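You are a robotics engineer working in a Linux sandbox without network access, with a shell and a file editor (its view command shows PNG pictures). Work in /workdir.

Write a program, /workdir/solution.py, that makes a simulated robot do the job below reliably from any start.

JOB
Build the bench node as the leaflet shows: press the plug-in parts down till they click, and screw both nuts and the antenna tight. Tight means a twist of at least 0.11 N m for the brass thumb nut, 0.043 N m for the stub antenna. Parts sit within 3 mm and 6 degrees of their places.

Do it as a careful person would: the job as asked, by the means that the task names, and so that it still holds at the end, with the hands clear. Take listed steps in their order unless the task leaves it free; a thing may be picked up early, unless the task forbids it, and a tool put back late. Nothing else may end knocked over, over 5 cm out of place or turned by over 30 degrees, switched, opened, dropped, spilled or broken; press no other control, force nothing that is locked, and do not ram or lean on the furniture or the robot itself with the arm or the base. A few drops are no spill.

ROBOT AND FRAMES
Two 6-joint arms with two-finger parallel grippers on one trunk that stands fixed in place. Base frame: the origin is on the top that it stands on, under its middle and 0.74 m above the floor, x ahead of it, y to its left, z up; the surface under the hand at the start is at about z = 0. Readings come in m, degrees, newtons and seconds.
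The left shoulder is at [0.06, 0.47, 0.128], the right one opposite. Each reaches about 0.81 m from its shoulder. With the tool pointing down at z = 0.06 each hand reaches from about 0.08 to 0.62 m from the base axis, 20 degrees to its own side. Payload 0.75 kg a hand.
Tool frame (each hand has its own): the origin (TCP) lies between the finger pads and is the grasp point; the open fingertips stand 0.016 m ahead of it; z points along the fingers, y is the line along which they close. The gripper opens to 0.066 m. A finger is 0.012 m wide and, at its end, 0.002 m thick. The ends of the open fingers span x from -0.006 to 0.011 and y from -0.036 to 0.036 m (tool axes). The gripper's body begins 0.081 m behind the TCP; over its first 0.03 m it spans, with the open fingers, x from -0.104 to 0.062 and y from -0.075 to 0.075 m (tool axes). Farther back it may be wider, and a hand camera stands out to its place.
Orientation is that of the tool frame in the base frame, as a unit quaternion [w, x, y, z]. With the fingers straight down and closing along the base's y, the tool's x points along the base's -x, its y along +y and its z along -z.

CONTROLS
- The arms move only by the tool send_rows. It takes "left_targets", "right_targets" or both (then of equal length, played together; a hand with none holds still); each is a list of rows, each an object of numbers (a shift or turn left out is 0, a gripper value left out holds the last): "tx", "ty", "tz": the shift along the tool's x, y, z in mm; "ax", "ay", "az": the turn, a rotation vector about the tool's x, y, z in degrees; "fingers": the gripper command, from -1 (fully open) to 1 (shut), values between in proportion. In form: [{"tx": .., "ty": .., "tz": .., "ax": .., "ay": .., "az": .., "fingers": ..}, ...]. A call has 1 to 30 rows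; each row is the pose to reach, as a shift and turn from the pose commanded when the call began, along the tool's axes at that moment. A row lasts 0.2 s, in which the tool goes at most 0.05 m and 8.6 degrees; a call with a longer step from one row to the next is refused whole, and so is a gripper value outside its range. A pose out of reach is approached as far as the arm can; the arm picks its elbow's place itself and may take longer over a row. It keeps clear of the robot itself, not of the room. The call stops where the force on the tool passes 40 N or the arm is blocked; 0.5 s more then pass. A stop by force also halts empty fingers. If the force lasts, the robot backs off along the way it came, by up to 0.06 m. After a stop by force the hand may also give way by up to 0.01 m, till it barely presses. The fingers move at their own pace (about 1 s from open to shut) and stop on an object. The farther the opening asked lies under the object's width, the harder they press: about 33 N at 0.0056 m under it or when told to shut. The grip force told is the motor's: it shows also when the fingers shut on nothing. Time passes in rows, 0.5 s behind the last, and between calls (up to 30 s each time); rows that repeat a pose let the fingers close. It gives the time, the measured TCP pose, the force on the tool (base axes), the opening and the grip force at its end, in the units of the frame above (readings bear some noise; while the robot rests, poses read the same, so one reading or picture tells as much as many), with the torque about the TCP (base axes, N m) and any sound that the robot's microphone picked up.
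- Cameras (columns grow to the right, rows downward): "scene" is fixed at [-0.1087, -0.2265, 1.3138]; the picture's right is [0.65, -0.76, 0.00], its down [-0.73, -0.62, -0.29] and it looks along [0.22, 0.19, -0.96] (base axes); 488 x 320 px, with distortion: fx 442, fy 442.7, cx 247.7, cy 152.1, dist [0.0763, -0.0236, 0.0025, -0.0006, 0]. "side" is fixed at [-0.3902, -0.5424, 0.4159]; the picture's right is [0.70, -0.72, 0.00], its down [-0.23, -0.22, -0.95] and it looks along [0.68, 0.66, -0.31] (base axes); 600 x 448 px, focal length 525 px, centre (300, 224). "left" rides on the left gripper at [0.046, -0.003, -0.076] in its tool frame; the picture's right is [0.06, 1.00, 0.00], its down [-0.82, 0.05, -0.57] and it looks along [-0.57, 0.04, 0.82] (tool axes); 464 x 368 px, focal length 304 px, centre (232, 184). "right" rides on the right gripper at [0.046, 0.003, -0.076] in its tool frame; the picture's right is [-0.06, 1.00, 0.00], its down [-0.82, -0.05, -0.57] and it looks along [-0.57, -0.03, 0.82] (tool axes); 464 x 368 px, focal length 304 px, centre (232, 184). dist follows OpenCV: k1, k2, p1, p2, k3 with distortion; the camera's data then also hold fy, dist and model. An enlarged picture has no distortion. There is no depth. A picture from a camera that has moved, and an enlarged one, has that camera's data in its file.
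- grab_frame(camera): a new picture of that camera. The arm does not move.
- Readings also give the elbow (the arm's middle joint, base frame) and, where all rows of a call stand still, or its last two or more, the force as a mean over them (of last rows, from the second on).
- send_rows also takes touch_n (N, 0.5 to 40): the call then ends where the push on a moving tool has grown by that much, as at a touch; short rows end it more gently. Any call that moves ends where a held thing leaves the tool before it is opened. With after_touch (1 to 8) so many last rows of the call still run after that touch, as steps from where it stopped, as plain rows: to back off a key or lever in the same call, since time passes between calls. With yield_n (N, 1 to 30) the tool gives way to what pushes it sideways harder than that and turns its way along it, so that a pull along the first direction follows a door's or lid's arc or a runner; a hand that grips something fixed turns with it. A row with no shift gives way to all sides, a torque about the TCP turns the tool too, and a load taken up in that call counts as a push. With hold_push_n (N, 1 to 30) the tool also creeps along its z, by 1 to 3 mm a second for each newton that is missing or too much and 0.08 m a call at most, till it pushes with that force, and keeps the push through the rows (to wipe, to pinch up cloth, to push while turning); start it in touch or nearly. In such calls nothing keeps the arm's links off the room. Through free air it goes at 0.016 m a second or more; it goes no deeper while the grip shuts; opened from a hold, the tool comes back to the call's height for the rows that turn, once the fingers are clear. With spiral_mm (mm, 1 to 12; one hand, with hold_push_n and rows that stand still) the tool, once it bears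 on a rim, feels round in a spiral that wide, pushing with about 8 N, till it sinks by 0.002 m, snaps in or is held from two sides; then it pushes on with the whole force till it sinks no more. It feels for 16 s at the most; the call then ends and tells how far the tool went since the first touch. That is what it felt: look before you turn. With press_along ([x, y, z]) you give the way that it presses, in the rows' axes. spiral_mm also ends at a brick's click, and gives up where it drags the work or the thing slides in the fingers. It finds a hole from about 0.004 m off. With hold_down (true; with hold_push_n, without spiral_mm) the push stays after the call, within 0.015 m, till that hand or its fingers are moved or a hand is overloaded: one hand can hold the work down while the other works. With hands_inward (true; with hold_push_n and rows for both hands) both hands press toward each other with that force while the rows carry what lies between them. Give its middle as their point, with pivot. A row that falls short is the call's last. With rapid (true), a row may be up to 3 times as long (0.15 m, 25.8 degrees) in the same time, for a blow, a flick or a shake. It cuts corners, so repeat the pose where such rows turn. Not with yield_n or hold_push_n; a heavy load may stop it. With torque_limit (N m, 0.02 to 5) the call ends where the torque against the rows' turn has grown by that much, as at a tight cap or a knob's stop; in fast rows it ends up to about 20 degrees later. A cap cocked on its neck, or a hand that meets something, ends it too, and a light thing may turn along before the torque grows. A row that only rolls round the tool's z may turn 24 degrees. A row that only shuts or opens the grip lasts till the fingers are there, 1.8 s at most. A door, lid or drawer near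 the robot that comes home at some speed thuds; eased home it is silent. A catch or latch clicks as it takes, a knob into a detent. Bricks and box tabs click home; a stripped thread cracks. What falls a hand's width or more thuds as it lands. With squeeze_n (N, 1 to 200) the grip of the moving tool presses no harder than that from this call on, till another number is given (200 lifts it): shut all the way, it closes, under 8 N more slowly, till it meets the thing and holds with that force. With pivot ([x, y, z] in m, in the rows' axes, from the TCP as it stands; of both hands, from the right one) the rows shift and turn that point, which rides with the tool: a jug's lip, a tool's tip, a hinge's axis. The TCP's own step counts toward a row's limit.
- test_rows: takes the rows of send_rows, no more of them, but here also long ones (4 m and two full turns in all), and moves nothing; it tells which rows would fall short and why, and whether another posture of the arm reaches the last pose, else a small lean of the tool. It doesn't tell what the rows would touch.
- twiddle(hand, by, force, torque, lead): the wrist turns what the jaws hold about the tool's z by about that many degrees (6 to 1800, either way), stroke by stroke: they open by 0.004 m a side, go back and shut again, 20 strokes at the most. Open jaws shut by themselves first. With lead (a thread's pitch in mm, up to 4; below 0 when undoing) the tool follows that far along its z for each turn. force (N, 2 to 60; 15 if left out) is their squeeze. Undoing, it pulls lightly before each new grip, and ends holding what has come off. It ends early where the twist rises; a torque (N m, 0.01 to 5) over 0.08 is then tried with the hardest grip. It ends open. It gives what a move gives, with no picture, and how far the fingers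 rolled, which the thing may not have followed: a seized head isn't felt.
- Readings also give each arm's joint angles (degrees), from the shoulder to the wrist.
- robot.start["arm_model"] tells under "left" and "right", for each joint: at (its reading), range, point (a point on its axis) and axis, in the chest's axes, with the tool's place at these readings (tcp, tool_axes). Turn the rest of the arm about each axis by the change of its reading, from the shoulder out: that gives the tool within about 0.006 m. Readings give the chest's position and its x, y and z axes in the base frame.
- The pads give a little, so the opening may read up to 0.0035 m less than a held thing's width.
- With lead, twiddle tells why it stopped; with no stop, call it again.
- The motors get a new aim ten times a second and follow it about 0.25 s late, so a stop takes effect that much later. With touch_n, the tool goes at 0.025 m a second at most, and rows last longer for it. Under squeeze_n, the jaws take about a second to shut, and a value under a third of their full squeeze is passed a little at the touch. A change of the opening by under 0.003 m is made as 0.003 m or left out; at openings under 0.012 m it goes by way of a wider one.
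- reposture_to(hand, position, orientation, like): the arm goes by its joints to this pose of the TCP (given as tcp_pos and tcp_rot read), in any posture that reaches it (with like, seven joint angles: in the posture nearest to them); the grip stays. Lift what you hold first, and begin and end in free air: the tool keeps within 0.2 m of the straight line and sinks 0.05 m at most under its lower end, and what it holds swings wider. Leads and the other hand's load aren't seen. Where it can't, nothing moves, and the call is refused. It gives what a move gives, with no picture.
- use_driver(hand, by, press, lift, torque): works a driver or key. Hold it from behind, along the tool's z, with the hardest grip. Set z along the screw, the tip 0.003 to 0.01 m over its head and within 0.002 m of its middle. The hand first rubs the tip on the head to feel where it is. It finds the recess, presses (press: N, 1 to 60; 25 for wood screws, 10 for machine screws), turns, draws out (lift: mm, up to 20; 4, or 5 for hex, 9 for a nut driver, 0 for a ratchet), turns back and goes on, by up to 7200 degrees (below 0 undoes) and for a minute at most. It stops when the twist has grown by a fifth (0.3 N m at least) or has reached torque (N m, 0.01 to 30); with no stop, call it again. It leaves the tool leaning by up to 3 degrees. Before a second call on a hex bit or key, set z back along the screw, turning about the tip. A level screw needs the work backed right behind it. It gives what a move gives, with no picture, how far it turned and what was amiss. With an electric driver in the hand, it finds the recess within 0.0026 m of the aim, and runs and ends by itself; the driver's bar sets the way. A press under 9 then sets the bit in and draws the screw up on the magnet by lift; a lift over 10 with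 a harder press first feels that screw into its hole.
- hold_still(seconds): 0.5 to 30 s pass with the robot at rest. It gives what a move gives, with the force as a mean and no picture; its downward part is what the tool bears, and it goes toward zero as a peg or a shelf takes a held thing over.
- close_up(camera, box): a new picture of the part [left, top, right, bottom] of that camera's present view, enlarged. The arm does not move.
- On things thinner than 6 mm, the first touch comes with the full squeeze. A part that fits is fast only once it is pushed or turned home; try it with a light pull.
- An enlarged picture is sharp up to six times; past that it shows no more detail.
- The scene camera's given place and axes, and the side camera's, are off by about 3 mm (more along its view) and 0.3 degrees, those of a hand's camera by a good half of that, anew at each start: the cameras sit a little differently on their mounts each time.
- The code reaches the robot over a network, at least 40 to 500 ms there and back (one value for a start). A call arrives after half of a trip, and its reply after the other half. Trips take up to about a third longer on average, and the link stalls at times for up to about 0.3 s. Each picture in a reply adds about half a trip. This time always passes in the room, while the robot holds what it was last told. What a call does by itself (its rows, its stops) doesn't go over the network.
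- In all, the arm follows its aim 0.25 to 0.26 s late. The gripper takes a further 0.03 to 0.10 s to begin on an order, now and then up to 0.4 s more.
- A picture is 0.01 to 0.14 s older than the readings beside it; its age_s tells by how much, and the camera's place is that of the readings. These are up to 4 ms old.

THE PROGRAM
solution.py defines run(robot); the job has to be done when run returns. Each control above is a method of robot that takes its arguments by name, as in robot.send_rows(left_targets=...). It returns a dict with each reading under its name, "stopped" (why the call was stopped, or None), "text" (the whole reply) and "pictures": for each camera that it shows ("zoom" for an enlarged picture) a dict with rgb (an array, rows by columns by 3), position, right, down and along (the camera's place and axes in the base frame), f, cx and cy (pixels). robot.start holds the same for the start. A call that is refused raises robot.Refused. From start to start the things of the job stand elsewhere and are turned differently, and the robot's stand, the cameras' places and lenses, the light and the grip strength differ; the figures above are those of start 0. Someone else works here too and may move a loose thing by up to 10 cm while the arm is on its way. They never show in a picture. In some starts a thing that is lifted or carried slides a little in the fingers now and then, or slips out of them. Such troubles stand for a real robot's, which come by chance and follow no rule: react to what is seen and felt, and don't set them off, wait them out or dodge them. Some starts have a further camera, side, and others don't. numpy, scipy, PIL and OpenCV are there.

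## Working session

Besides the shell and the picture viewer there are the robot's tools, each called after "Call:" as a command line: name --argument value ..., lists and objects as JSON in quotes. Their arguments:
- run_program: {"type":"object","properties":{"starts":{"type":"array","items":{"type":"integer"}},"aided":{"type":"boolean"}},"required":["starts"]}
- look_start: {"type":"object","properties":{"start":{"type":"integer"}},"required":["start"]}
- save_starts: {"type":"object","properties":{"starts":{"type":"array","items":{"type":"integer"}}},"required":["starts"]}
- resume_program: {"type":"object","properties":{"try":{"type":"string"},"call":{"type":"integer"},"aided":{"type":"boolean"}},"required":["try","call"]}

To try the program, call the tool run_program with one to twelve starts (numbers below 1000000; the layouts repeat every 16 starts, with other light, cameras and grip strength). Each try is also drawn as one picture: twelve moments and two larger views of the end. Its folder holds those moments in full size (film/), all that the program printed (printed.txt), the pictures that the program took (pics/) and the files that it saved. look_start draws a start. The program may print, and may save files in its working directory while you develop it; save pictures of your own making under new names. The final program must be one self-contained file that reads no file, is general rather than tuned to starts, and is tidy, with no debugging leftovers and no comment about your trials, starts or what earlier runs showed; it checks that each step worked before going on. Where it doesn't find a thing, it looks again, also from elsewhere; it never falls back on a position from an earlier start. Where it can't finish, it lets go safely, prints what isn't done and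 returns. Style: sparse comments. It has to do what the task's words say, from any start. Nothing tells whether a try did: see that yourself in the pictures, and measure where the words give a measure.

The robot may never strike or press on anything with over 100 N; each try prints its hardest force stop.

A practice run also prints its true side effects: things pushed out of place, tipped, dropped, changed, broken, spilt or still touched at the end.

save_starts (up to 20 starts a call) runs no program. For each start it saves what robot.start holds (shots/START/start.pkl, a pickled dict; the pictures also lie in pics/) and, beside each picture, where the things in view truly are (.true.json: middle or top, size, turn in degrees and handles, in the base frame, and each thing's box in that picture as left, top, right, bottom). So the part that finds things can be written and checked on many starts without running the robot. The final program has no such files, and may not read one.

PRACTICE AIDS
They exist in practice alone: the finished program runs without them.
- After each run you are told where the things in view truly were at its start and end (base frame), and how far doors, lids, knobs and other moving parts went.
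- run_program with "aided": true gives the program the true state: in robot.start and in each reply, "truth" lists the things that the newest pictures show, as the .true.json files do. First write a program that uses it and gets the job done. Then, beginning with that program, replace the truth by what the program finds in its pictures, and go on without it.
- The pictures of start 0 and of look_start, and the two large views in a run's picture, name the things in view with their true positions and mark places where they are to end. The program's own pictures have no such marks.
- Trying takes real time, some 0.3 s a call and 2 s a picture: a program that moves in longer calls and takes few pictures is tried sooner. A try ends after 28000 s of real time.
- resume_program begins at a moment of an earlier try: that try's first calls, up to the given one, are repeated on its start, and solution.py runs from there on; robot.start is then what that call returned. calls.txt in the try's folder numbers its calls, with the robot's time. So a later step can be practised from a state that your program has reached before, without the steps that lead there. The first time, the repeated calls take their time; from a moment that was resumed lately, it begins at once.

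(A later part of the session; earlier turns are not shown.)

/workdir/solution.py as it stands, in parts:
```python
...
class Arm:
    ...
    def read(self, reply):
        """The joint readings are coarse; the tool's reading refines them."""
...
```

```bash
cd /workdir && cat dev/aided.py dev/debug.py dev/load.py build.py
```

```text
NAMES={'node chassis':CHASSIS,'computer board':COMPUTER,'controller board':CONTROLLER,'nylon spacer':SPACER,'chip cooler':COOLER,'brass thumb nut':NUT,'four-pole plug':GREEN,'three-pole plug':ORANGE,'radio module':RADIO,'clip-in fan':FAN,'stub antenna':ANTENNA,'board rest':REST,'peg block':PEGS}
def true_pose(k,t):
    R=rot(Z*t['yaw'])@(rot(X*t['tilt']) if k is CONTROLLER else rot(Y*-90) if t['tilt']>45 else np.eye(3))
    T=pose(R,np.array(t['centre'])*1000+0.5*Z-R@k.middle)
    if k is COMPUTER: T[2,3]=23.6
    return T
def from_truth(job):
    for t in _S['truth'].values():
        k=NAMES.get(t['name']); th=next((x for x in job.things if x.kind is k and x.T is None),None)
        if th is not None: th.T=true_pose(k,t)
    note('missing',[x.kind.name for x in job.things if x.T is None])
def first_look(job,th):
    arm=next((a for a in job.arms[::-1 if th.T[1,3]>0 else 1] if not a.load)); T,_=best_viewpoint(arm,job.relief(),th.middle,230); job.travel(arm,T); v=arm.look(th.hull(),10)
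    c=shift(*th.middle); f=search(v,th.kind,[c@turn(Z*a)@inv(c)@th.T for a in range(0,360,10 if th.kind in(ORANGE,GREEN) else 90)],8,ON_BENCH,tries=6)
    show(v,th.kind,f,'first',(),th.T); job.place(th,f.T)
def relocate(job,th):
    for a in job.arms: job.park(a)
    _S['truth']={}; job.arms[0].robot.grab_frame(camera='scene')
    ts=[true_pose(th.kind,t) for t in _S['truth'].values() if NAMES.get(t['name']) is th.kind]
    job.place(th,min(ts,key=lambda T:min(100,norm(T[:3,3]-th.T[:3,3]))+T[2,3])); note('relocated',th.kind.name,th.T[:3,3]); first_look(job,th)
def keep_view(v,tag):
    with open(f'view_{tag}.pkl','wb') as f: pickle.dump(dict(rgb=v.rgb.astype(np.uint8),f=v.f,cx=v.centre[0]+.5,cy=v.centre[1]+.5,T=v.T,bench=v.bench,tool=v.tool,width=v.width),f)
def screw(self):
    arm,bench,step,thing=self.arm,self.bench,self.step,self.thing
    checkpoint(bench,f't{STEPS.index(step)}')
    def state(tag): note(tag,'j6',arm.q[5],'lag',arm.aim[5]-arm.q[5],'tq',arm.reply[arm.side+'_wrist_torque'],'off',self.offset,'F',arm.force,'w',arm.width)
    def tighten():
        arm.push(10,self.foot)
        while arm.aim[5]<160:
            t=arm.roll(arm.aim[5]+(15 if abs(arm.aim[5]-arm.q[5])<.3 else 6)); state(' fine')
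            if 'crack' in t or abs(arm.aim[5]-arm.q[5])>LIMIT: return True
    LIMIT=1.0 if STEPS.index(step)==5 else 3.0
    arm.push(3,self.foot); state('start'); height=7
    for n in range(16):
        if height<0.9:
            if tighten(): break
        else:
            arm.roll(0); state(' half'); arm.roll(170); state(' full')
        arm.push(0,self.foot)
        G=inv(arm.hold); w=arm.width; arm.let_go(3); state(' open')
        arm.roll(-170); state(' back')
        view=arm.look(np.r_[bench.the(CHASSIS).hull(),thing.hull()],4); view.blockers+=moved(thing.kind.solids,self.seat@shift(z=height-.8)); bench.match_node(view,2.5); view.blockers=view.blockers[:4]
        f=refine([view],thing.kind,self.seat@shift(z=height-0.8),2,(0.5,0.5,2,1,1,.1),bench.round_about(thing)); show(view,thing.kind,f,'nut',bench.round_about(thing),self.seat)
        height=apply(inv(self.seat),f.T[:3,3])[2]; thing.T=f.T
        G=step.kind.grips[0].G*0+shift(z=GRIPZ[step.kind]+11)@pose(DOWN)
        goal=self.seat@shift(z=height)@G; goal[:3,:3]=swing(arm.pose[:3,2],goal[:3,2])@arm.pose[:3,:3]
        miss=arm.miss(goal,PAD*Z); note('stroke',n,'height',height,'miss',miss)
        if f.support<.5: return
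        if norm(miss[:2])>1.0 or abs(miss[2])>2:
            arm.poise(goal,PAD*Z,.6,6); arm.dip(max(-arm.miss(goal,PAD*Z)[2],0.5)); note(' re',arm.miss(goal,PAD*Z))
        elif miss[2]<-0.8: arm.dip(-miss[2])
        arm.fingers(0); arm.load=thing; arm.hold=inv(arm.pose)@self.seat@shift(z=height)@self.turned; state(' shut')
        arm.push(2,self.foot)
    arm.push(0,self.foot); state('done')
GRIPZ={NUT:11,ANTENNA:27}
Fitting.screw=screw
_v=Arm.view
def _view(s,p,q,w):
    v=_v(s,p,q,w); v.tool=s.pose_at(q); v.width=w; return v
Arm.view=_view
def run(robot):
    try:
        if RESUME: job=restore(robot,f'/workdir/runs/{RESUME[0]}/state_{RESUME[1]}.pkl'); first=int(RESUME[1])
        else:
            job=Job(Proxy(robot)); first=0
            for a in job.arms: job.park(a)
            job.arms[0].robot.grab_frame(camera='scene')
            for n,v in zip(range(2),job.sweep(np.exp(-(norm(CELLS-(260,0,0),axis=1)/250)**2))): keep_view(v,f'raw{n}')
            from_truth(job)
            job.calibrate()
            for n,v in enumerate(job.sweep(np.ones(len(CELLS)))): keep_view(v,f'cal{n}')
            from_truth2=[(t['name'],t['centre'],t['yaw'],t['tilt']) for t in _S['truth'].values()]; pickle.dump(from_truth2,open('truth.pkl','wb'))
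            job.ground=fixtures()
            if LAST:
                for th in job.things:
                    if th.kind in(ORANGE,GREEN,CONTROLLER,FAN,CHASSIS)[2*(LAST<8):] and th.T is not None: first_look(job,th)
        for n,step in list(enumerate(STEPS))[first:LAST]:
            checkpoint(job,n); note('=====',step.kind.name); job.do(step)
        checkpoint(job,LAST)
    except Exception: note(traceback.format_exc())
import pickle,time,re,os,traceback
np.set_printoptions(precision=2,suppress=True,linewidth=250)
_LOG=open('log.txt','w'); _N=[0]; _S={'calls':0,'time':0,'truth':{}}
os.makedirs('dbg',exist_ok=True)
def note(*a):
    _LOG.write(f"[{_S['calls']} {_S['time']:.0f}s c{time.process_time():.0f}] "+' '.join(f'{x:.2f}' if isinstance(x,(float,np.floating)) else str(x) for x in a)+'\n'); _LOG.flush()
def sounds(text):
    return ' | '.join(l for l in text.split('\n') if not re.match(r'(time|left_|right_|chest|(left|right) joints allow|stops so far)',l))
def _save(im,tag):
    _N[0]+=1; cv2.imwrite(f'dbg/{_N[0]:03d}_{tag}.jpg',im,[cv2.IMWRITE_JPEG_QUALITY,88]); return _N[0]
def show(view,kind,found,tag,others=(),before=None,axes=None):
    im=np.ascontiguousarray(view.rgb[...,::-1]).astype(np.uint8)
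    for u in view.edges(kind.solids,found.T,others,5)[1]: cv2.circle(im,(int(u[0]*16),int(u[1]*16)),10,(255,0,255),-1,cv2.LINE_AA,4)
    cv2.putText(im,f'{found.support:.2f} {found.score:.2f}',(3,360),0,.5,(0,255,255))
    n=_save(im,tag); extra=()
    if before is not None:
        A=np.eye(3) if axes is None else axes[:3,:3].T
        extra=('d',A@(apply(found.T,kind.middle)-apply(before,kind.middle)),A@rotvec(found.T@inv(before)))
    note(f'#{n}',tag,kind.name,'sup',found.support,'len',int(found.length),*extra)
def snapshot(arm,tag):
    _save(np.ascontiguousarray(arm.snap((100,30,364,240))[0]['rgb'][...,::-1]),tag)
class Proxy:
    def __init__(s,r): s.r=r; s.start=r.start; s.Refused=r.Refused; s.keep(r.start)
    def keep(s,r):
        _S['time']=r.get('time',_S['time'])
        for t in r.get('truth',[]) or []: _S['truth'][(t['name'],tuple(t['centre']))]=t
    def __getattr__(s,n):
        def f(**k):
            r=getattr(s.r,n)(**k); _S['calls']+=1; s.keep(r)
            if n not in('close_up','grab_frame','test_rows') and sounds(r['text']).strip(): note('  reply',n,sounds(r['text']))
            return r
        return f
ALLKINDS=[k for k in list(globals().values()) if isinstance(k,Kind)]
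class _P(pickle.Pickler):
    def persistent_id(s,o):
        if isinstance(o,Kind): return o.name
        if isinstance(o,Proxy): return 'robot'
        if isinstance(o,type) and o.__name__ in('Job','Arm','Thing','Friction'): return 'class '+o.__name__
def checkpoint(job,tag):
    job.arms[0].robot.hold_still(seconds=0.5)
    g=job.ground; job.ground=None
    with open(f'state_{tag}.pkl','wb') as f: _P(f).dump((job,_S['calls']))
    job.ground=g; note('checkpoint',tag,'call',_S['calls'])
def restore(robot,path):
    px=Proxy(robot)
    class U(pickle.Unpickler):
        def persistent_load(s,i):
            return px if i=='robot' else globals()[i[6:]] if i.startswith('class ') else next(k for k in ALLKINDS if k.name==i)
    job,_S['calls']=U(open(path,'rb')).load(); job.ground=fixtures(); return job
_TR=open('trace.txt','w')
def trace(arm,start,goal,way):
    _TR.write(f"{_S['calls']} {arm.side[0]} d {goal-start} way {np.round(way).astype(int)} err {arm.q-goal} mm {(arm.pose@shift(*PAD)-arm.pose_at(goal)@shift(*PAD))[:3,3]} st {arm.friction.state[6:]}\n"); _TR.flush()
os.makedirs('nodes',exist_ok=True)
def keep_node(job,v):
    with open(f'nodes/{_N[0]+1:03d}.pkl','wb') as f: pickle.dump(dict(png=cv2.imencode('.png',v.rgb.astype(np.uint8))[1],f=v.f,cx=v.centre[0]+.5,cy=v.centre[1]+.5,T=v.T,bench=v.bench,blockers=[b.corners for b in v.blockers],things=[(t.kind.name,t.T) for t in job.things if t.seated]),f)
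import glob,pickle
exec(''.join(open(f).read() for f in sorted(glob.glob('/workdir/src/*.py'))))
np.set_printoptions(precision=2,suppress=True,linewidth=220)
def note(*a): pass
def show(*a,**k): pass
def plot(series,out,cols=6,size=300):
    ims=[]
    for title,sets,lim in series:
        im=np.full((size,size,3),255,np.uint8); (x0,x1),(y0,y1)=lim
        P=lambda x,y:(int((x-x0)/(x1-x0)*size),int(size-(y-y0)/(y1-y0)*size))
        cv2.line(im,P(x0,0),P(x1,0),(200,200,200)); cv2.line(im,P(0,y0),P(0,y1),(200,200,200)); cv2.rectangle(im,(0,0),(size-1,size-1),0)
        for (xs,ys),c in zip(sets,[(255,0,0),(0,0,255),(0,160,0),(0,0,0)]):
            for x,y in zip(xs,ys): cv2.circle(im,P(x,y),2,c,-1)
        cv2.putText(im,f'{title} {lim}',(3,12),0,.38,0); ims.append(im)
    while len(ims)%cols: ims.append(ims[0]*0)
    cv2.imwrite(out,np.vstack([np.hstack(ims[i:i+cols]) for i in range(0,len(ims),cols)]))
def gravity(h,q):
    T,P,A=chain(h,q); m=[0,0.8,0.35,0.4,0.2,0.6]
    c=[P[0],(P[1]+P[2])/2,(P[2]+P[3])/2,(P[3]+P[4])/2,(P[4]+P[5])/2,apply(T,(-10,0,-90))]
    return np.array([sum(A[j]@np.cross(c[k]-P[j],-Z*9.81*m[k]) for k in range(j,6)) for j in range(6)])/1000
def state(path):
    ALL=[k for k in list(globals().values()) if isinstance(k,Kind)]
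    class U(pickle.Unpickler):
        def persistent_load(s,i):
            return None if i=='robot' else globals()[i[6:]] if i.startswith('class ') else next(k for k in ALL if k.name==i)
    job,n=U(open(path,'rb')).load(); job.ground=fixtures(); return job
def keep_node(*a): pass
import glob,sys
src=''.join(open(f).read() for f in sorted(glob.glob('/workdir/src/*.py')))
if sys.argv[1:]==['final']:
    src=''.join(l for l in src.splitlines(True) if not l.rstrip().endswith('#D')).rstrip()+'\n'
else:
    opts=dict(a.split('=') for a in sys.argv[1:] if '=' in a)
    src+=f"RESUME={opts['resume'].split(':') if 'resume' in opts else None}\nLAST={opts.get('last',12)}\n"
    src+=''.join(open(f'/workdir/dev/{n}.py').read()+'\n' for n in ['debug']+[a for a in sys.argv[1:] if '=' not in a])
open('/workdir/solution.py','w').write(src)
```

```bash
cd /workdir && python3 build.py aided && python3 -c "import ast;ast.parse(open('solution.py').read())"
```

```text
(no output)
```

Call:
run_program --starts '[1,2,3,5,6,8,10,11,12,13,14,15]' --aided true

```text
start 1: the program ran to its end; ended at 785 s after 419 calls; force stops 0; side effects: none; picture: runs/021_start1/film.png
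truly, at the start (base frame, m): node chassis middle [0.254, -0.097, 0.021], turned 99.0 degrees; computer board middle [0.237, 0.062, 0.031], turned -70.0 degrees; controller board middle [0.11, 0.099, 0.008], turned -74.0 degrees; nylon spacer middle [0.332, 0.217, 0.01], turned -58.0 degrees; nylon spacer middle [0.131, -0.164, 0.01], turned 33.0 degrees; chip cooler middle [0.121, -0.05, 0.008], turned 50.0 degrees; brass thumb nut middle [0.265, -0.236, 0.008], turned 30.0 degrees; brass thumb nut middle [0.174, -0.201, 0.008], turned 111.0 degrees; four-pole plug middle [0.129, -0.12, 0.006], turned -163.0 degrees; three-pole plug middle [0.465, -0.243, 0.006], turned 24.0 degrees; radio module middle [0.169, -0.404, 0.01], turned 99.0 degrees; clip-in fan middle [0.414, 0.038, 0.01], turned -1.0 degrees; stub antenna middle [0.359, -0.26, 0.033], turned 96.0 degrees; board rest middle [0.235, 0.067, 0.011], turned -70.0 degrees; board rest middle [0.335, 0.08, 0.011], turned -90.0 degrees; peg block middle [0.351, -0.182, 0.008], turned -84.0 degrees
truly, at the end (base frame, m): node chassis middle [0.296, -0.103, 0.021], turned 42.0 degrees; computer board middle [0.296, -0.103, 0.022], turned 42.0 degrees; controller board middle [0.296, -0.104, 0.032], turned 42.0 degrees; nylon spacer middle [0.278, -0.15, 0.025], turned 64.0 degrees; nylon spacer middle [0.32, -0.111, 0.025], turned -16.0 degrees; chip cooler middle [0.285, -0.116, 0.024], turned 42.0 degrees; brass thumb nut middle [0.277, -0.15, 0.044], turned 101.0 degrees; brass thumb nut middle [0.174, -0.201, 0.008], turned 111.0 degrees; four-pole plug middle [0.129, -0.12, 0.006], turned -163.0 degrees; three-pole plug middle [0.465, -0.243, 0.006], turned 24.0 degrees; radio module middle [0.169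, -0.404, 0.01], turned 99.0 degrees; clip-in fan middle [0.414, 0.038, 0.01], turned -1.0 degrees; stub antenna middle [0.365, -0.275, 0.033], turned 85.0 degrees; peg block middle [0.371, -0.197, 0.008], turned -95.0 degrees; knurled nut middle [0.235, 0.444, 0.019], turned 90.0 degrees; knurled nut middle [0.235, 0.396, 0.019], turned 90.0 degrees

start 2: the program ran to its end; ended at 1066 s after 591 calls; force stops 0; side effects: nd nut1 is still touched; picture: runs/021_start2/film.png
truly, at the start (base frame, m): node chassis middle [0.254, -0.03, 0.021], turned -99.0 degrees; computer board middle [0.257, 0.151, 0.031], turned -85.0 degrees; controller board middle [0.44, 0.207, 0.008], turned 61.0 degrees; nylon spacer middle [0.471, -0.045, 0.01], turned 163.0 degrees; nylon spacer middle [0.245, -0.164, 0.01], turned 32.0 degrees; chip cooler middle [0.064, 0.083, 0.008], turned 137.0 degrees; brass thumb nut middle [0.123, -0.09, 0.008], turned 107.0 degrees; brass thumb nut middle [0.373, -0.2, 0.008], turned 78.0 degrees; four-pole plug middle [0.309, -0.225, 0.006], turned -33.0 degrees; three-pole plug middle [0.137, -0.036, 0.006], turned 127.0 degrees; radio module middle [0.258, -0.261, 0.01], turned -112.0 degrees; clip-in fan middle [0.197, -0.153, 0.01], turned 166.0 degrees; stub antenna middle [0.379, -0.112, 0.033], turned 102.0 degrees; board rest middle [0.335, 0.13, 0.011], turned -90.0 degrees; peg block middle [0.363, -0.036, 0.008], turned -78.0 degrees; board rest middle [0.256, 0.157, 0.011], turned -85.0 degrees
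truly, at the end (base frame, m): node chassis middle [0.265, -0.046, 0.021], turned -139.0 degrees; computer board middle [0.265, -0.046, 0.022], turned -139.0 degrees; controller board middle [0.265, -0.045, 0.032], turned -140.0 degrees; nylon spacer middle [0.285, 0.0, 0.025], turned -142.0 degrees; nylon spacer middle [0.241, -0.038, 0.025], turned -170.0 degrees; chip cooler middle [0.276, -0.033, 0.024], turned 41.0 degrees; brass thumb nut middle [0.285, 0.0, 0.044], turned -23.0 degrees; brass thumb nut middle [0.241, -0.038, 0.044], turned 125.0 degrees; four-pole plug middle [0.309, -0.225, 0.006], turned -33.0 degrees; three-pole plug middle [0.137, -0.036, 0.006], turned 127.0 degrees; radio module middle [0.258, -0.261, 0.01], turned -112.0 degrees; clip-in fan middle [0.197, -0.153, 0.01], turned 166.0 degrees; stub antenna middle [0.379, -0.112, 0.033], turned 101.0 degrees; peg block middle [0.364, -0.036, 0.008], turned -79.0 degrees; locking bar middle [0.315, 0.43, 0.006], turned -90.0 degrees; board rest middle [0.256, 0.157, 0.011], turned -85.0 degrees

start 3: the program ran to its end; ended at 620 s after 304 calls; force stops 0; side effects: nd spacer1 is still touched; picture: runs/021_start3/film.png
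truly, at the start (base frame, m): node chassis middle [0.162, -0.159, 0.021], turned -84.0 degrees; computer board middle [0.262, 0.055, 0.031], turned -88.0 degrees; controller board middle [0.131, 0.005, 0.008], turned 126.0 degrees; nylon spacer middle [0.194, 0.187, 0.01], turned 146.0 degrees; nylon spacer middle [0.43, -0.248, 0.01], turned -127.0 degrees; chip cooler middle [0.414, 0.085, 0.008], turned -106.0 degrees; brass thumb nut middle [0.4, -0.059, 0.008], turned 155.0 degrees; brass thumb nut middle [0.265, -0.041, 0.008], turned 83.0 degrees; four-pole plug middle [0.402, 0.019, 0.006], turned 79.0 degrees; three-pole plug middle [0.31, -0.325, 0.006], turned 62.0 degrees; radio module middle [0.123, -0.311, 0.01], turned -108.0 degrees; clip-in fan middle [0.45, -0.091, 0.01], turned -8.0 degrees; stub antenna middle [0.348, -0.211, 0.033], turned 87.0 degrees; board rest middle [0.262, 0.061, 0.011], turned -88.0 degrees; board rest middle [0.335, 0.08, 0.011], turned -90.0 degrees; peg block middle [0.351, -0.133, 0.008], turned -93.0 degrees
truly, at the end (base frame, m): node chassis middle [0.195, -0.18, 0.021], turned -89.0 degrees; computer board middle [0.195, -0.181, 0.022], turned -89.0 degrees; controller board middle [0.131, 0.005, 0.008], turned 126.0 degrees; nylon spacer middle [0.172, -0.135, 0.025], turned 176.0 degrees; nylon spacer middle [0.291, -0.44, 0.189], turned 130.0 degrees; chip cooler middle [0.192, -0.164, 0.024], turned -88.0 degrees; brass thumb nut middle [0.4, -0.059, 0.008], turned 155.0 degrees; brass thumb nut middle [0.265, -0.041, 0.008], turned 83.0 degrees; four-pole plug middle [0.402, 0.019, 0.006], turned 79.0 degrees; three-pole plug middle [0.31, -0.325, 0.006], turned 62.0 degrees; radio module middle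 [0.123, -0.311, 0.01], turned -108.0 degrees; clip-in fan middle [0.45, -0.091, 0.01], turned -8.0 degrees; stub antenna middle [0.348, -0.211, 0.033], turned 87.0 degrees; scrap tray middle [0.27, -0.515, 0.014], turned -90.0 degrees; peg block middle [0.351, -0.133, 0.008], turned -93.0 degrees; board rest middle [0.262, 0.061, 0.011], turned -88.0 degrees

start 5: the program ran to its end; ended at 901 s after 510 calls; force stops 0; side effects: none; picture: runs/021_start5/film.png
truly, at the start (base frame, m): node chassis middle [0.221, -0.033, 0.021], turned -95.0 degrees; computer board middle [0.246, 0.118, 0.031], turned -92.0 degrees; controller board middle [0.395, 0.267, 0.008], turned -143.0 degrees; nylon spacer middle [0.169, -0.284, 0.01], turned -69.0 degrees; nylon spacer middle [0.155, -0.186, 0.01], turned 134.0 degrees; chip cooler middle [0.285, 0.307, 0.008], turned -8.0 degrees; brass thumb nut middle [0.24, -0.216, 0.008], turned 167.0 degrees; brass thumb nut middle [0.364, -0.213, 0.008], turned -118.0 degrees; four-pole plug middle [0.103, -0.062, 0.006], turned -56.0 degrees; three-pole plug middle [0.415, -0.004, 0.006], turned -157.0 degrees; radio module middle [0.121, -0.149, 0.01], turned 87.0 degrees; clip-in fan middle [0.105, 0.022, 0.01], turned -176.0 degrees; stub antenna middle [0.354, -0.152, 0.033], turned 98.0 degrees; locking bar middle [0.315, 0.43, 0.006], turned -90.0 degrees; purple fuse carrier middle [0.331, 0.57, 0.013], turned -99.0 degrees; knurled nut middle [0.235, 0.446, 0.019], turned 90.0 degrees
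truly, at the end (base frame, m): node chassis middle [0.164, -0.046, 0.021], turned 94.0 degrees; computer board middle [0.165, -0.046, 0.022], turned 93.0 degrees; controller board middle [0.165, -0.047, 0.032], turned 93.0 degrees; nylon spacer middle [0.189, -0.09, 0.025], turned 159.0 degrees; nylon spacer middle [0.186, -0.032, 0.025], turned -120.0 degrees; chip cooler middle [0.168, -0.062, 0.024], turned 93.0 degrees; brass thumb nut middle [0.189, -0.09, 0.044], turned -135.0 degrees; brass thumb nut middle [0.186, -0.032, 0.044], turned -31.0 degrees; four-pole plug middle [0.093, -0.052, 0.006], turned -13.0 degrees; three-pole plug middle [0.415, -0.004, 0.006], turned -157.0 degrees; radio module middle [0.121, -0.149, 0.01], turned 87.0 degrees; clip-in fan middle [0.105, 0.026, 0.01], turned -165.0 degrees; stub antenna middle [0.354, -0.152, 0.033], turned 98.0 degrees; peg block middle [0.344, -0.074, 0.008], turned -82.0 degrees; board rest middle [0.246, 0.124, 0.011], turned -92.0 degrees; knurled nut middle [0.235, 0.446, 0.019], turned 90.0 degrees

start 6: the program ran to its end; ended at 383 s after 205 calls; force stops 0; side effects: nd computer is still touched; picture: runs/021_start6/film.png
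truly, at the start (base frame, m): node chassis middle [0.212, -0.133, 0.021], turned 166.0 degrees; computer board middle [0.234, 0.035, 0.031], turned -110.0 degrees; controller board middle [0.412, 0.086, 0.008], turned -105.0 degrees; nylon spacer middle [0.403, -0.058, 0.01], turned -76.0 degrees; nylon spacer middle [0.336, 0.128, 0.01], turned -73.0 degrees; chip cooler middle [0.471, -0.096, 0.008], turned 102.0 degrees; brass thumb nut middle [0.18, -0.254, 0.008], turned -148.0 degrees; brass thumb nut middle [0.102, -0.039, 0.008], turned -7.0 degrees; four-pole plug middle [0.367, -0.417, 0.006], turned 6.0 degrees; three-pole plug middle [0.403, -0.094, 0.006], turned -9.0 degrees; radio module middle [0.376, -0.335, 0.01], turned -172.0 degrees; clip-in fan middle [0.116, -0.309, 0.01], turned 110.0 degrees; stub antenna middle [0.336, -0.236, 0.033], turned 93.0 degrees; board rest middle [0.335, 0.03, 0.011], turned -90.0 degrees; board rest middle [0.236, 0.04, 0.011], turned -110.0 degrees; peg block middle [0.332, -0.158, 0.008], turned -87.0 degrees
truly, at the end (base frame, m): node chassis middle [0.212, -0.133, 0.021], turned 166.0 degrees; computer board middle [0.205, -0.132, 0.057], turned 166.0 degrees; controller board middle [0.412, 0.086, 0.008], turned -105.0 degrees; nylon spacer middle [0.403, -0.058, 0.01], turned -76.0 degrees; nylon spacer middle [0.336, 0.128, 0.01], turned -73.0 degrees; chip cooler middle [0.471, -0.096, 0.008], turned 102.0 degrees; brass thumb nut middle [0.18, -0.254, 0.008], turned -148.0 degrees; brass thumb nut middle [0.102, -0.039, 0.008], turned -7.0 degrees; four-pole plug middle [0.367, -0.417, 0.006], turned 6.0 degrees; three-pole plug middle [0.403, -0.094, 0.006], turned -9.0 degrees; radio module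 middle [0.376, -0.335, 0.01], turned -172.0 degrees; clip-in fan middle [0.116, -0.309, 0.01], turned 110.0 degrees; stub antenna middle [0.336, -0.236, 0.033], turned 93.0 degrees; peg block middle [0.332, -0.158, 0.008], turned -87.0 degrees; board rest middle [0.236, 0.04, 0.011], turned -110.0 degrees; grey fuse carrier middle [0.275, 0.47, 0.013], turned -84.0 degrees

start 8: the program ran to its end; ended at 212 s after 108 calls; force stops 0; side effects: none; picture: runs/021_start8/film.png
truly, at the start (base frame, m): node chassis middle [0.232, -0.089, 0.021], turned -94.0 degrees; computer board middle [0.251, 0.093, 0.031], turned -85.0 degrees; controller board middle [0.359, 0.206, 0.008], turned -161.0 degrees; nylon spacer middle [0.158, -0.187, 0.01], turned 175.0 degrees; nylon spacer middle [0.245, 0.01, 0.01], turned 45.0 degrees; chip cooler middle [0.081, 0.027, 0.008], turned 176.0 degrees; brass thumb nut middle [0.459, 0.019, 0.008], turned -10.0 degrees; brass thumb nut middle [0.345, -0.267, 0.008], turned -155.0 degrees; four-pole plug middle [0.145, -0.111, 0.006], turned 60.0 degrees; three-pole plug middle [0.063, -0.107, 0.006], turned -170.0 degrees; radio module middle [0.145, -0.064, 0.01], turned -44.0 degrees; clip-in fan middle [0.15, -0.272, 0.01], turned 139.0 degrees; stub antenna middle [0.338, -0.206, 0.033], turned 98.0 degrees; purple fuse carrier middle [0.331, 0.52, 0.013], turned -99.0 degrees; grey fuse carrier middle [0.275, 0.52, 0.013], turned -84.0 degrees; locking bar middle [0.315, 0.38, 0.006], turned -90.0 degrees
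truly, at the end (base frame, m): node chassis middle [0.232, -0.089, 0.021], turned -94.0 degrees; computer board middle [0.251, 0.093, 0.031], turned -85.0 degrees; controller board middle [0.359, 0.206, 0.008], turned -161.0 degrees; nylon spacer middle [0.158, -0.187, 0.01], turned 175.0 degrees; nylon spacer middle [0.245, 0.01, 0.01], turned 45.0 degrees; chip cooler middle [0.081, 0.027, 0.008], turned 176.0 degrees; brass thumb nut middle [0.459, 0.019, 0.008], turned -10.0 degrees; brass thumb nut middle [0.345, -0.267, 0.008], turned -155.0 degrees; four-pole plug middle [0.145, -0.111, 0.006], turned 60.0 degrees; three-pole plug middle [0.063, -0.107, 0.006], turned -170.0 degrees; radio module middle [0.145, -0.064, 0.01], turned -44.0 degrees; clip-in fan middle [0.15, -0.272, 0.01], turned 139.0 degrees; stub antenna middle [0.338, -0.206, 0.033], turned 98.0 degrees; knurled nut middle [0.235, 0.444, 0.019], turned 90.0 degrees; knurled nut middle [0.235, 0.396, 0.019], turned 90.0 degrees; locking bar middle [0.315, 0.38, 0.006], turned -90.0 degrees

start 10: the program ran to its end; ended at 681 s after 394 calls; force stops 0; side effects: none; picture: runs/021_start10/film.png
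truly, at the start (base frame, m): node chassis middle [0.394, -0.318, 0.021], turned 109.0 degrees; computer board middle [0.172, 0.019, 0.031], turned -71.0 degrees; controller board middle [0.452, 0.018, 0.008], turned -99.0 degrees; nylon spacer middle [0.343, -0.09, 0.018], turned -134.0 degrees; nylon spacer middle [0.181, -0.285, 0.01], turned 160.0 degrees; chip cooler middle [0.262, -0.107, 0.008], turned 47.0 degrees; brass thumb nut middle [0.298, 0.232, 0.008], turned 142.0 degrees; brass thumb nut middle [0.206, -0.153, 0.008], turned 85.0 degrees; four-pole plug middle [0.149, -0.076, 0.006], turned 59.0 degrees; three-pole plug middle [0.451, -0.179, 0.006], turned -8.0 degrees; radio module middle [0.281, -0.379, 0.01], turned -50.0 degrees; clip-in fan middle [0.073, -0.298, 0.01], turned 104.0 degrees; stub antenna middle [0.332, -0.177, 0.033], turned 90.0 degrees; board rest middle [0.335, 0.08, 0.011], turned -90.0 degrees; board rest middle [0.17, 0.024, 0.011], turned -71.0 degrees; peg block middle [0.331, -0.099, 0.008], turned -90.0 degrees
truly, at the end (base frame, m): node chassis middle [0.401, -0.307, 0.021], turned 94.0 degrees; computer board middle [0.401, -0.307, 0.022], turned 94.0 degrees; controller board middle [0.402, -0.307, 0.032], turned 94.0 degrees; nylon spacer middle [0.426, -0.35, 0.025], turned -84.0 degrees; nylon spacer middle [0.423, -0.293, 0.025], turned 83.0 degrees; chip cooler middle [0.404, -0.323, 0.024], turned 94.0 degrees; brass thumb nut middle [0.426, -0.351, 0.044], turned 107.0 degrees; brass thumb nut middle [0.206, -0.153, 0.008], turned 85.0 degrees; four-pole plug middle [0.149, -0.076, 0.006], turned 59.0 degrees; three-pole plug middle [0.451, -0.179, 0.006], turned -8.0 degrees; radio module middle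 [0.281, -0.379, 0.01], turned -50.0 degrees; clip-in fan middle [0.073, -0.298, 0.01], turned 104.0 degrees; stub antenna middle [0.332, -0.177, 0.033], turned 90.0 degrees; knurled nut middle [0.235, 0.444, 0.019], turned 90.0 degrees; knurled nut middle [0.235, 0.396, 0.019], turned 90.0 degrees; grey fuse carrier middle [0.275, 0.52, 0.013], turned -84.0 degrees

start 11: the program ran to its end; ended at 1384 s after 711 calls; force stops 0; side effects: none; picture: runs/021_start11/film.png
truly, at the start (base frame, m): node chassis middle [0.077, -0.2, 0.021], turned -100.0 degrees; computer board middle [0.25, -0.06, 0.031], turned -101.0 degrees; controller board middle [0.462, -0.014, 0.008], turned 55.0 degrees; nylon spacer middle [0.053, -0.064, 0.01], turned -177.0 degrees; nylon spacer middle [0.215, -0.223, 0.01], turned 90.0 degrees; chip cooler middle [0.284, -0.163, 0.008], turned 57.0 degrees; brass thumb nut middle [0.276, -0.227, 0.008], turned 45.0 degrees; brass thumb nut middle [0.373, -0.161, 0.009], turned 106.0 degrees; four-pole plug middle [0.246, -0.369, 0.006], turned -97.0 degrees; three-pole plug middle [0.284, -0.299, 0.006], turned -173.0 degrees; radio module middle [0.453, -0.135, 0.01], turned -45.0 degrees; clip-in fan middle [0.445, -0.232, 0.01], turned -147.0 degrees; stub antenna middle [0.357, -0.284, 0.033], turned 97.0 degrees; purple fuse carrier middle [0.33, 0.42, 0.013], turned -99.0 degrees; grey fuse carrier middle [0.275, 0.42, 0.013], turned -84.0 degrees; peg block middle [0.347, -0.207, 0.008], turned -83.0 degrees
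truly, at the end (base frame, m): node chassis middle [0.212, 0.098, 0.021], turned -147.0 degrees; computer board middle [0.212, 0.098, 0.022], turned -147.0 degrees; controller board middle [0.212, 0.098, 0.032], turned -148.0 degrees; nylon spacer middle [0.239, 0.141, 0.025], turned 102.0 degrees; nylon spacer middle [0.19, 0.11, 0.025], turned -13.0 degrees; chip cooler middle [0.225, 0.109, 0.024], turned 33.0 degrees; brass thumb nut middle [0.238, 0.141, 0.044], turned -78.0 degrees; brass thumb nut middle [0.189, 0.109, 0.044], turned 145.0 degrees; four-pole plug middle [0.246, -0.369, 0.006], turned -97.0 degrees; three-pole plug middle [0.284, -0.299, 0.006], turned -173.0 degrees; radio module middle [0.453, -0.135, 0.01], turned -45.0 degrees; clip-in fan middle [0.445, -0.232, 0.01], turned -147.0 degrees; stub antenna middle [0.357, -0.284, 0.033], turned 97.0 degrees; board rest middle [0.251, -0.054, 0.011], turned -101.0 degrees; knurled nut middle [0.235, 0.296, 0.019], turned 90.0 degrees; board rest middle [0.336, -0.02, 0.011], turned -90.0 degrees

start 12: the program ran to its end; ended at 607 s after 320 calls; force stops 0; side effects: nd spacer1 is still touched; picture: runs/021_start12/film.png
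truly, at the start (base frame, m): node chassis middle [0.111, -0.254, 0.021], turned 0.0 degrees; computer board middle [0.244, -0.219, 0.031], turned -70.0 degrees; controller board middle [0.404, 0.042, 0.008], turned 143.0 degrees; nylon spacer middle [0.036, -0.11, 0.01], turned -48.0 degrees; nylon spacer middle [0.398, -0.365, 0.01], turned -159.0 degrees; chip cooler middle [0.262, -0.121, 0.008], turned 133.0 degrees; brass thumb nut middle [0.406, -0.163, 0.008], turned -82.0 degrees; brass thumb nut middle [0.402, -0.236, 0.008], turned 100.0 degrees; four-pole plug middle [0.295, -0.399, 0.006], turned 26.0 degrees; three-pole plug middle [0.298, -0.03, 0.006], turned 177.0 degrees; radio module middle [0.362, -0.228, 0.01], turned 83.0 degrees; clip-in fan middle [0.212, -0.459, 0.01], turned -174.0 degrees; stub antenna middle [0.349, -0.44, 0.033], turned 91.0 degrees; board rest middle [0.336, -0.12, 0.011], turned -90.0 degrees; locking bar middle [0.315, 0.18, 0.006], turned -90.0 degrees; knurled nut middle [0.235, 0.196, 0.019], turned 90.0 degrees
truly, at the end (base frame, m): node chassis middle [0.246, 0.061, 0.027], turned -1.0 degrees; computer board middle [0.247, -0.218, 0.031], turned -70.0 degrees; controller board middle [0.404, 0.042, 0.008], turned 143.0 degrees; nylon spacer middle [0.241, 0.005, 0.006], turned -94.0 degrees; nylon spacer middle [0.296, -0.441, 0.188], turned 127.0 degrees; chip cooler middle [0.24, -0.203, 0.033], turned 110.0 degrees; brass thumb nut middle [0.406, -0.163, 0.008], turned -82.0 degrees; brass thumb nut middle [0.402, -0.236, 0.008], turned 100.0 degrees; four-pole plug middle [0.295, -0.399, 0.006], turned 26.0 degrees; three-pole plug middle [0.298, -0.03, 0.006], turned 177.0 degrees; radio module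 middle [0.362, -0.228, 0.01], turned 83.0 degrees; clip-in fan middle [0.212, -0.459, 0.01], turned -174.0 degrees; stub antenna middle [0.349, -0.44, 0.033], turned 91.0 degrees; board rest middle [0.336, -0.12, 0.011], turned -90.0 degrees; peg block middle [0.347, -0.362, 0.008], turned -89.0 degrees; knurled nut middle [0.235, 0.196, 0.019], turned 90.0 degrees

start 13: the program ran to its end; ended at 426 s after 207 calls; force stops 0; side effects: nd cooler is still touched; picture: runs/021_start13/film.png
truly, at the start (base frame, m): node chassis middle [0.124, -0.079, 0.021], turned -176.0 degrees; computer board middle [0.245, 0.092, 0.031], turned -77.0 degrees; controller board middle [0.411, 0.131, 0.008], turned 105.0 degrees; nylon spacer middle [0.065, -0.175, 0.01], turned 16.0 degrees; nylon spacer middle [0.396, -0.151, 0.01], turned -24.0 degrees; chip cooler middle [0.104, 0.088, 0.008], turned -80.0 degrees; brass thumb nut middle [0.371, -0.036, 0.008], turned -24.0 degrees; brass thumb nut middle [0.152, -0.296, 0.008], turned 131.0 degrees; four-pole plug middle [0.206, -0.161, 0.006], turned -59.0 degrees; three-pole plug middle [0.406, -0.252, 0.006], turned -116.0 degrees; radio module middle [0.424, -0.074, 0.01], turned -90.0 degrees; clip-in fan middle [0.126, -0.218, 0.01], turned -91.0 degrees; stub antenna middle [0.284, -0.214, 0.033], turned 88.0 degrees; board rest middle [0.335, 0.08, 0.011], turned -90.0 degrees; board rest middle [0.243, 0.098, 0.011], turned -77.0 degrees; peg block middle [0.287, -0.136, 0.008], turned -92.0 degrees
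truly, at the end (base frame, m): node chassis middle [0.124, -0.079, 0.021], turned -176.0 degrees; computer board middle [0.245, 0.092, 0.031], turned -77.0 degrees; controller board middle [0.411, 0.131, 0.008], turned 105.0 degrees; nylon spacer middle [0.065, -0.175, 0.01], turned 16.0 degrees; nylon spacer middle [0.396, -0.151, 0.01], turned -24.0 degrees; chip cooler middle [0.286, 0.44, 0.184], turned -19.0 degrees; brass thumb nut middle [0.371, -0.036, 0.008], turned -24.0 degrees; brass thumb nut middle [0.152, -0.296, 0.008], turned 131.0 degrees; four-pole plug middle [0.206, -0.161, 0.006], turned -59.0 degrees; three-pole plug middle [0.406, -0.252, 0.006], turned -116.0 degrees; radio module middle [0.424, -0.074, 0.01], turned -90.0 degrees; clip-in fan middle [0.126, -0.218, 0.01], turned -91.0 degrees; stub antenna middle [0.284, -0.214, 0.033], turned 88.0 degrees; knurled nut middle [0.235, 0.444, 0.019], turned 90.0 degrees; knurled nut middle [0.235, 0.396, 0.019], turned 90.0 degrees; grey fuse carrier middle [0.275, 0.52, 0.013], turned -84.0 degrees

start 14: the program ran to its end; ended at 951 s after 549 calls; force stops 0; side effects: none; picture: runs/021_start14/film.png
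truly, at the start (base frame, m): node chassis middle [0.212, -0.087, 0.021], turned 66.0 degrees; computer board middle [0.127, 0.116, 0.031], turned -91.0 degrees; controller board middle [0.285, 0.245, 0.008], turned -174.0 degrees; nylon spacer middle [0.418, -0.093, 0.01], turned -28.0 degrees; nylon spacer middle [0.205, -0.243, 0.01], turned 60.0 degrees; chip cooler middle [0.173, 0.231, 0.008], turned -21.0 degrees; brass thumb nut middle [0.335, 0.0, 0.009], turned 179.0 degrees; brass thumb nut middle [0.149, -0.255, 0.008], turned 100.0 degrees; four-pole plug middle [0.283, -0.306, 0.006], turned -47.0 degrees; three-pole plug middle [0.421, -0.25, 0.006], turned -98.0 degrees; radio module middle [0.118, 0.019, 0.01], turned -124.0 degrees; clip-in fan middle [0.4, -0.172, 0.01], turned -30.0 degrees; stub antenna middle [0.328, -0.186, 0.033], turned 90.0 degrees; board rest middle [0.335, 0.13, 0.011], turned -90.0 degrees; peg block middle [0.328, -0.108, 0.008], turned -90.0 degrees; bench node leaflet middle [0.595, -0.075, 0.133], turned -82.0 degrees
truly, at the end (base frame, m): node chassis middle [0.237, -0.066, 0.021], turned -31.0 degrees; computer board middle [0.238, -0.066, 0.022], turned -31.0 degrees; controller board middle [0.237, -0.066, 0.032], turned -31.0 degrees; nylon spacer middle [0.187, -0.061, 0.025], turned -126.0 degrees; nylon spacer middle [0.236, -0.091, 0.025], turned -153.0 degrees; chip cooler middle [0.223, -0.059, 0.024], turned -31.0 degrees; brass thumb nut middle [0.187, -0.061, 0.044], turned 28.0 degrees; brass thumb nut middle [0.236, -0.091, 0.044], turned 57.0 degrees; four-pole plug middle [0.283, -0.306, 0.006], turned -47.0 degrees; three-pole plug middle [0.421, -0.25, 0.006], turned -98.0 degrees;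 radio module middle [0.118, 0.019, 0.01], turned -124.0 degrees; clip-in fan middle [0.4, -0.172, 0.01], turned -30.0 degrees; stub antenna middle [0.33, -0.19, 0.033], turned 87.0 degrees; peg block middle [0.333, -0.112, 0.008], turned -93.0 degrees; knurled nut middle [0.235, 0.446, 0.019], turned 90.0 degrees; locking bar middle [0.316, 0.43, 0.006], turned -90.0 degrees

start 15: the program ran to its end; ended at 277 s after 143 calls; force stops 0; side effects: none; picture: runs/021_start15/film.png
truly, at the start (base frame, m): node chassis middle [0.151, -0.099, 0.021], turned 176.0 degrees; computer board middle [0.246, 0.098, 0.031], turned -75.0 degrees; controller board middle [0.361, 0.206, 0.008], turned 54.0 degrees; nylon spacer middle [0.353, -0.072, 0.01], turned -124.0 degrees; nylon spacer middle [0.252, -0.097, 0.01], turned -17.0 degrees; chip cooler middle [0.233, 0.26, 0.008], turned -17.0 degrees; brass thumb nut middle [0.213, -0.205, 0.008], turned -104.0 degrees; brass thumb nut middle [0.412, -0.038, 0.008], turned -122.0 degrees; four-pole plug middle [0.267, -0.4, 0.006], turned 0.0 degrees; three-pole plug middle [0.269, -0.189, 0.006], turned 30.0 degrees; radio module middle [0.439, -0.175, 0.01], turned 173.0 degrees; clip-in fan middle [0.167, -0.279, 0.01], turned -165.0 degrees; stub antenna middle [0.34, -0.285, 0.033], turned 96.0 degrees; purple fuse carrier middle [0.33, 0.52, 0.013], turned -99.0 degrees; grey fuse carrier middle [0.275, 0.52, 0.013], turned -84.0 degrees; locking bar middle [0.315, 0.38, 0.006], turned -90.0 degrees
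truly, at the end (base frame, m): node chassis middle [0.249, -0.032, 0.021], turned -180.0 degrees; computer board middle [0.268, 0.045, 0.027], turned -82.0 degrees; controller board middle [0.361, 0.206, 0.008], turned 54.0 degrees; nylon spacer middle [0.353, -0.072, 0.01], turned -124.0 degrees; nylon spacer middle [0.252, -0.097, 0.01], turned -17.0 degrees; chip cooler middle [0.233, 0.26, 0.008], turned -17.0 degrees; brass thumb nut middle [0.213, -0.205, 0.008], turned -104.0 degrees; brass thumb nut middle [0.412, -0.038, 0.008], turned -122.0 degrees; four-pole plug middle [0.267, -0.4, 0.006], turned 0.0 degrees; three-pole plug middle [0.269, -0.189, 0.006], turned 30.0 degrees; radio module middle [0.439, -0.175, 0.01], turned 173.0 degrees; clip-in fan middle [0.167, -0.279, 0.01], turned -165.0 degrees; stub antenna middle [0.34, -0.285, 0.033], turned 96.0 degrees; board rest middle [0.245, 0.103, 0.011], turned -75.0 degrees; board rest middle [0.335, 0.08, 0.011], turned -90.0 degrees; scrap tray middle [0.271, -0.515, 0.014], turned -90.0 degrees
```

```bash
cd /workdir && for s in 1 2 3 5 6 8 10 11 12 13 14 15; do echo "== $s"; tail -n 4 runs/021_start$s/log.txt | cut -c1-200; done
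```

```text
== 1
  File "solution.py", line 867, in send
    raise Trouble(self.reply["stopped"] or "a pose was out of reach")
<run_path>.Trouble: stopped in row 9 (right hand): the held thing left the tool; the commanded pose is now the measured one

== 2
    self.load.T, self.load = self.pose @ self.hold, None
    ^^^^^^^^^^^
AttributeError: 'NoneType' object has no attribute 'T' and no __dict__ for setting new attributes

== 3
  File "solution.py", line 1197, in plan_carry
    raise Trouble("no grip takes the " + kind.name + " to its place")
<run_path>.Trouble: no grip takes the spacer to its place

== 5
  File "solution.py", line 867, in send
    raise Trouble(self.reply["stopped"] or "a pose was out of reach")
<run_path>.Trouble: stopped in row 9 (right hand): the held thing left the tool; the commanded pose is now the measured one

== 6
  File "solution.py", line 1465, in enter
    raise Trouble("the " + self.thing.kind.name + " found no way into its seat")
<run_path>.Trouble: the computer board found no way into its seat

== 8
  File "solution.py", line 1103, in route
    raise Trouble("no clear way for the " + arm.side + " arm")
<run_path>.Trouble: no clear way for the left arm

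== 10
  File "solution.py", line 867, in send
    raise Trouble(self.reply["stopped"] or "a pose was out of reach")
<run_path>.Trouble: stopped in row 6 (right hand): the held thing left the tool; the commanded pose is now the measured one

== 11
  File "solution.py", line 867, in send
    raise Trouble(self.reply["stopped"] or "a pose was out of reach")
<run_path>.Trouble: stopped in row 5 (left hand): the held thing left the tool; the commanded pose is now the measured one

== 12
  File "solution.py", line 1197, in plan_carry
    raise Trouble("no grip takes the " + kind.name + " to its place")
<run_path>.Trouble: no grip takes the spacer to its place

== 13
    ways = [shift(*(unit((hub - T[:3, 3]) * (1, 1, 0)) * pull + Z * max(level - T[2, 3], 0))) @ T for T in ends]
                                ~^^^^^^^
TypeError: 'NoneType' object is not subscriptable

== 14
    self.load.T, self.load = self.pose @ self.hold, None
    ^^^^^^^^^^^
AttributeError: 'NoneType' object has no attribute 'T' and no __dict__ for setting new attributes

== 15
  File "solution.py", line 867, in send
    raise Trouble(self.reply["stopped"] or "a pose was out of reach")
<run_path>.Trouble: stopped in row 5 (left hand): the held thing left the tool; the commanded pose is now the measured one
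```

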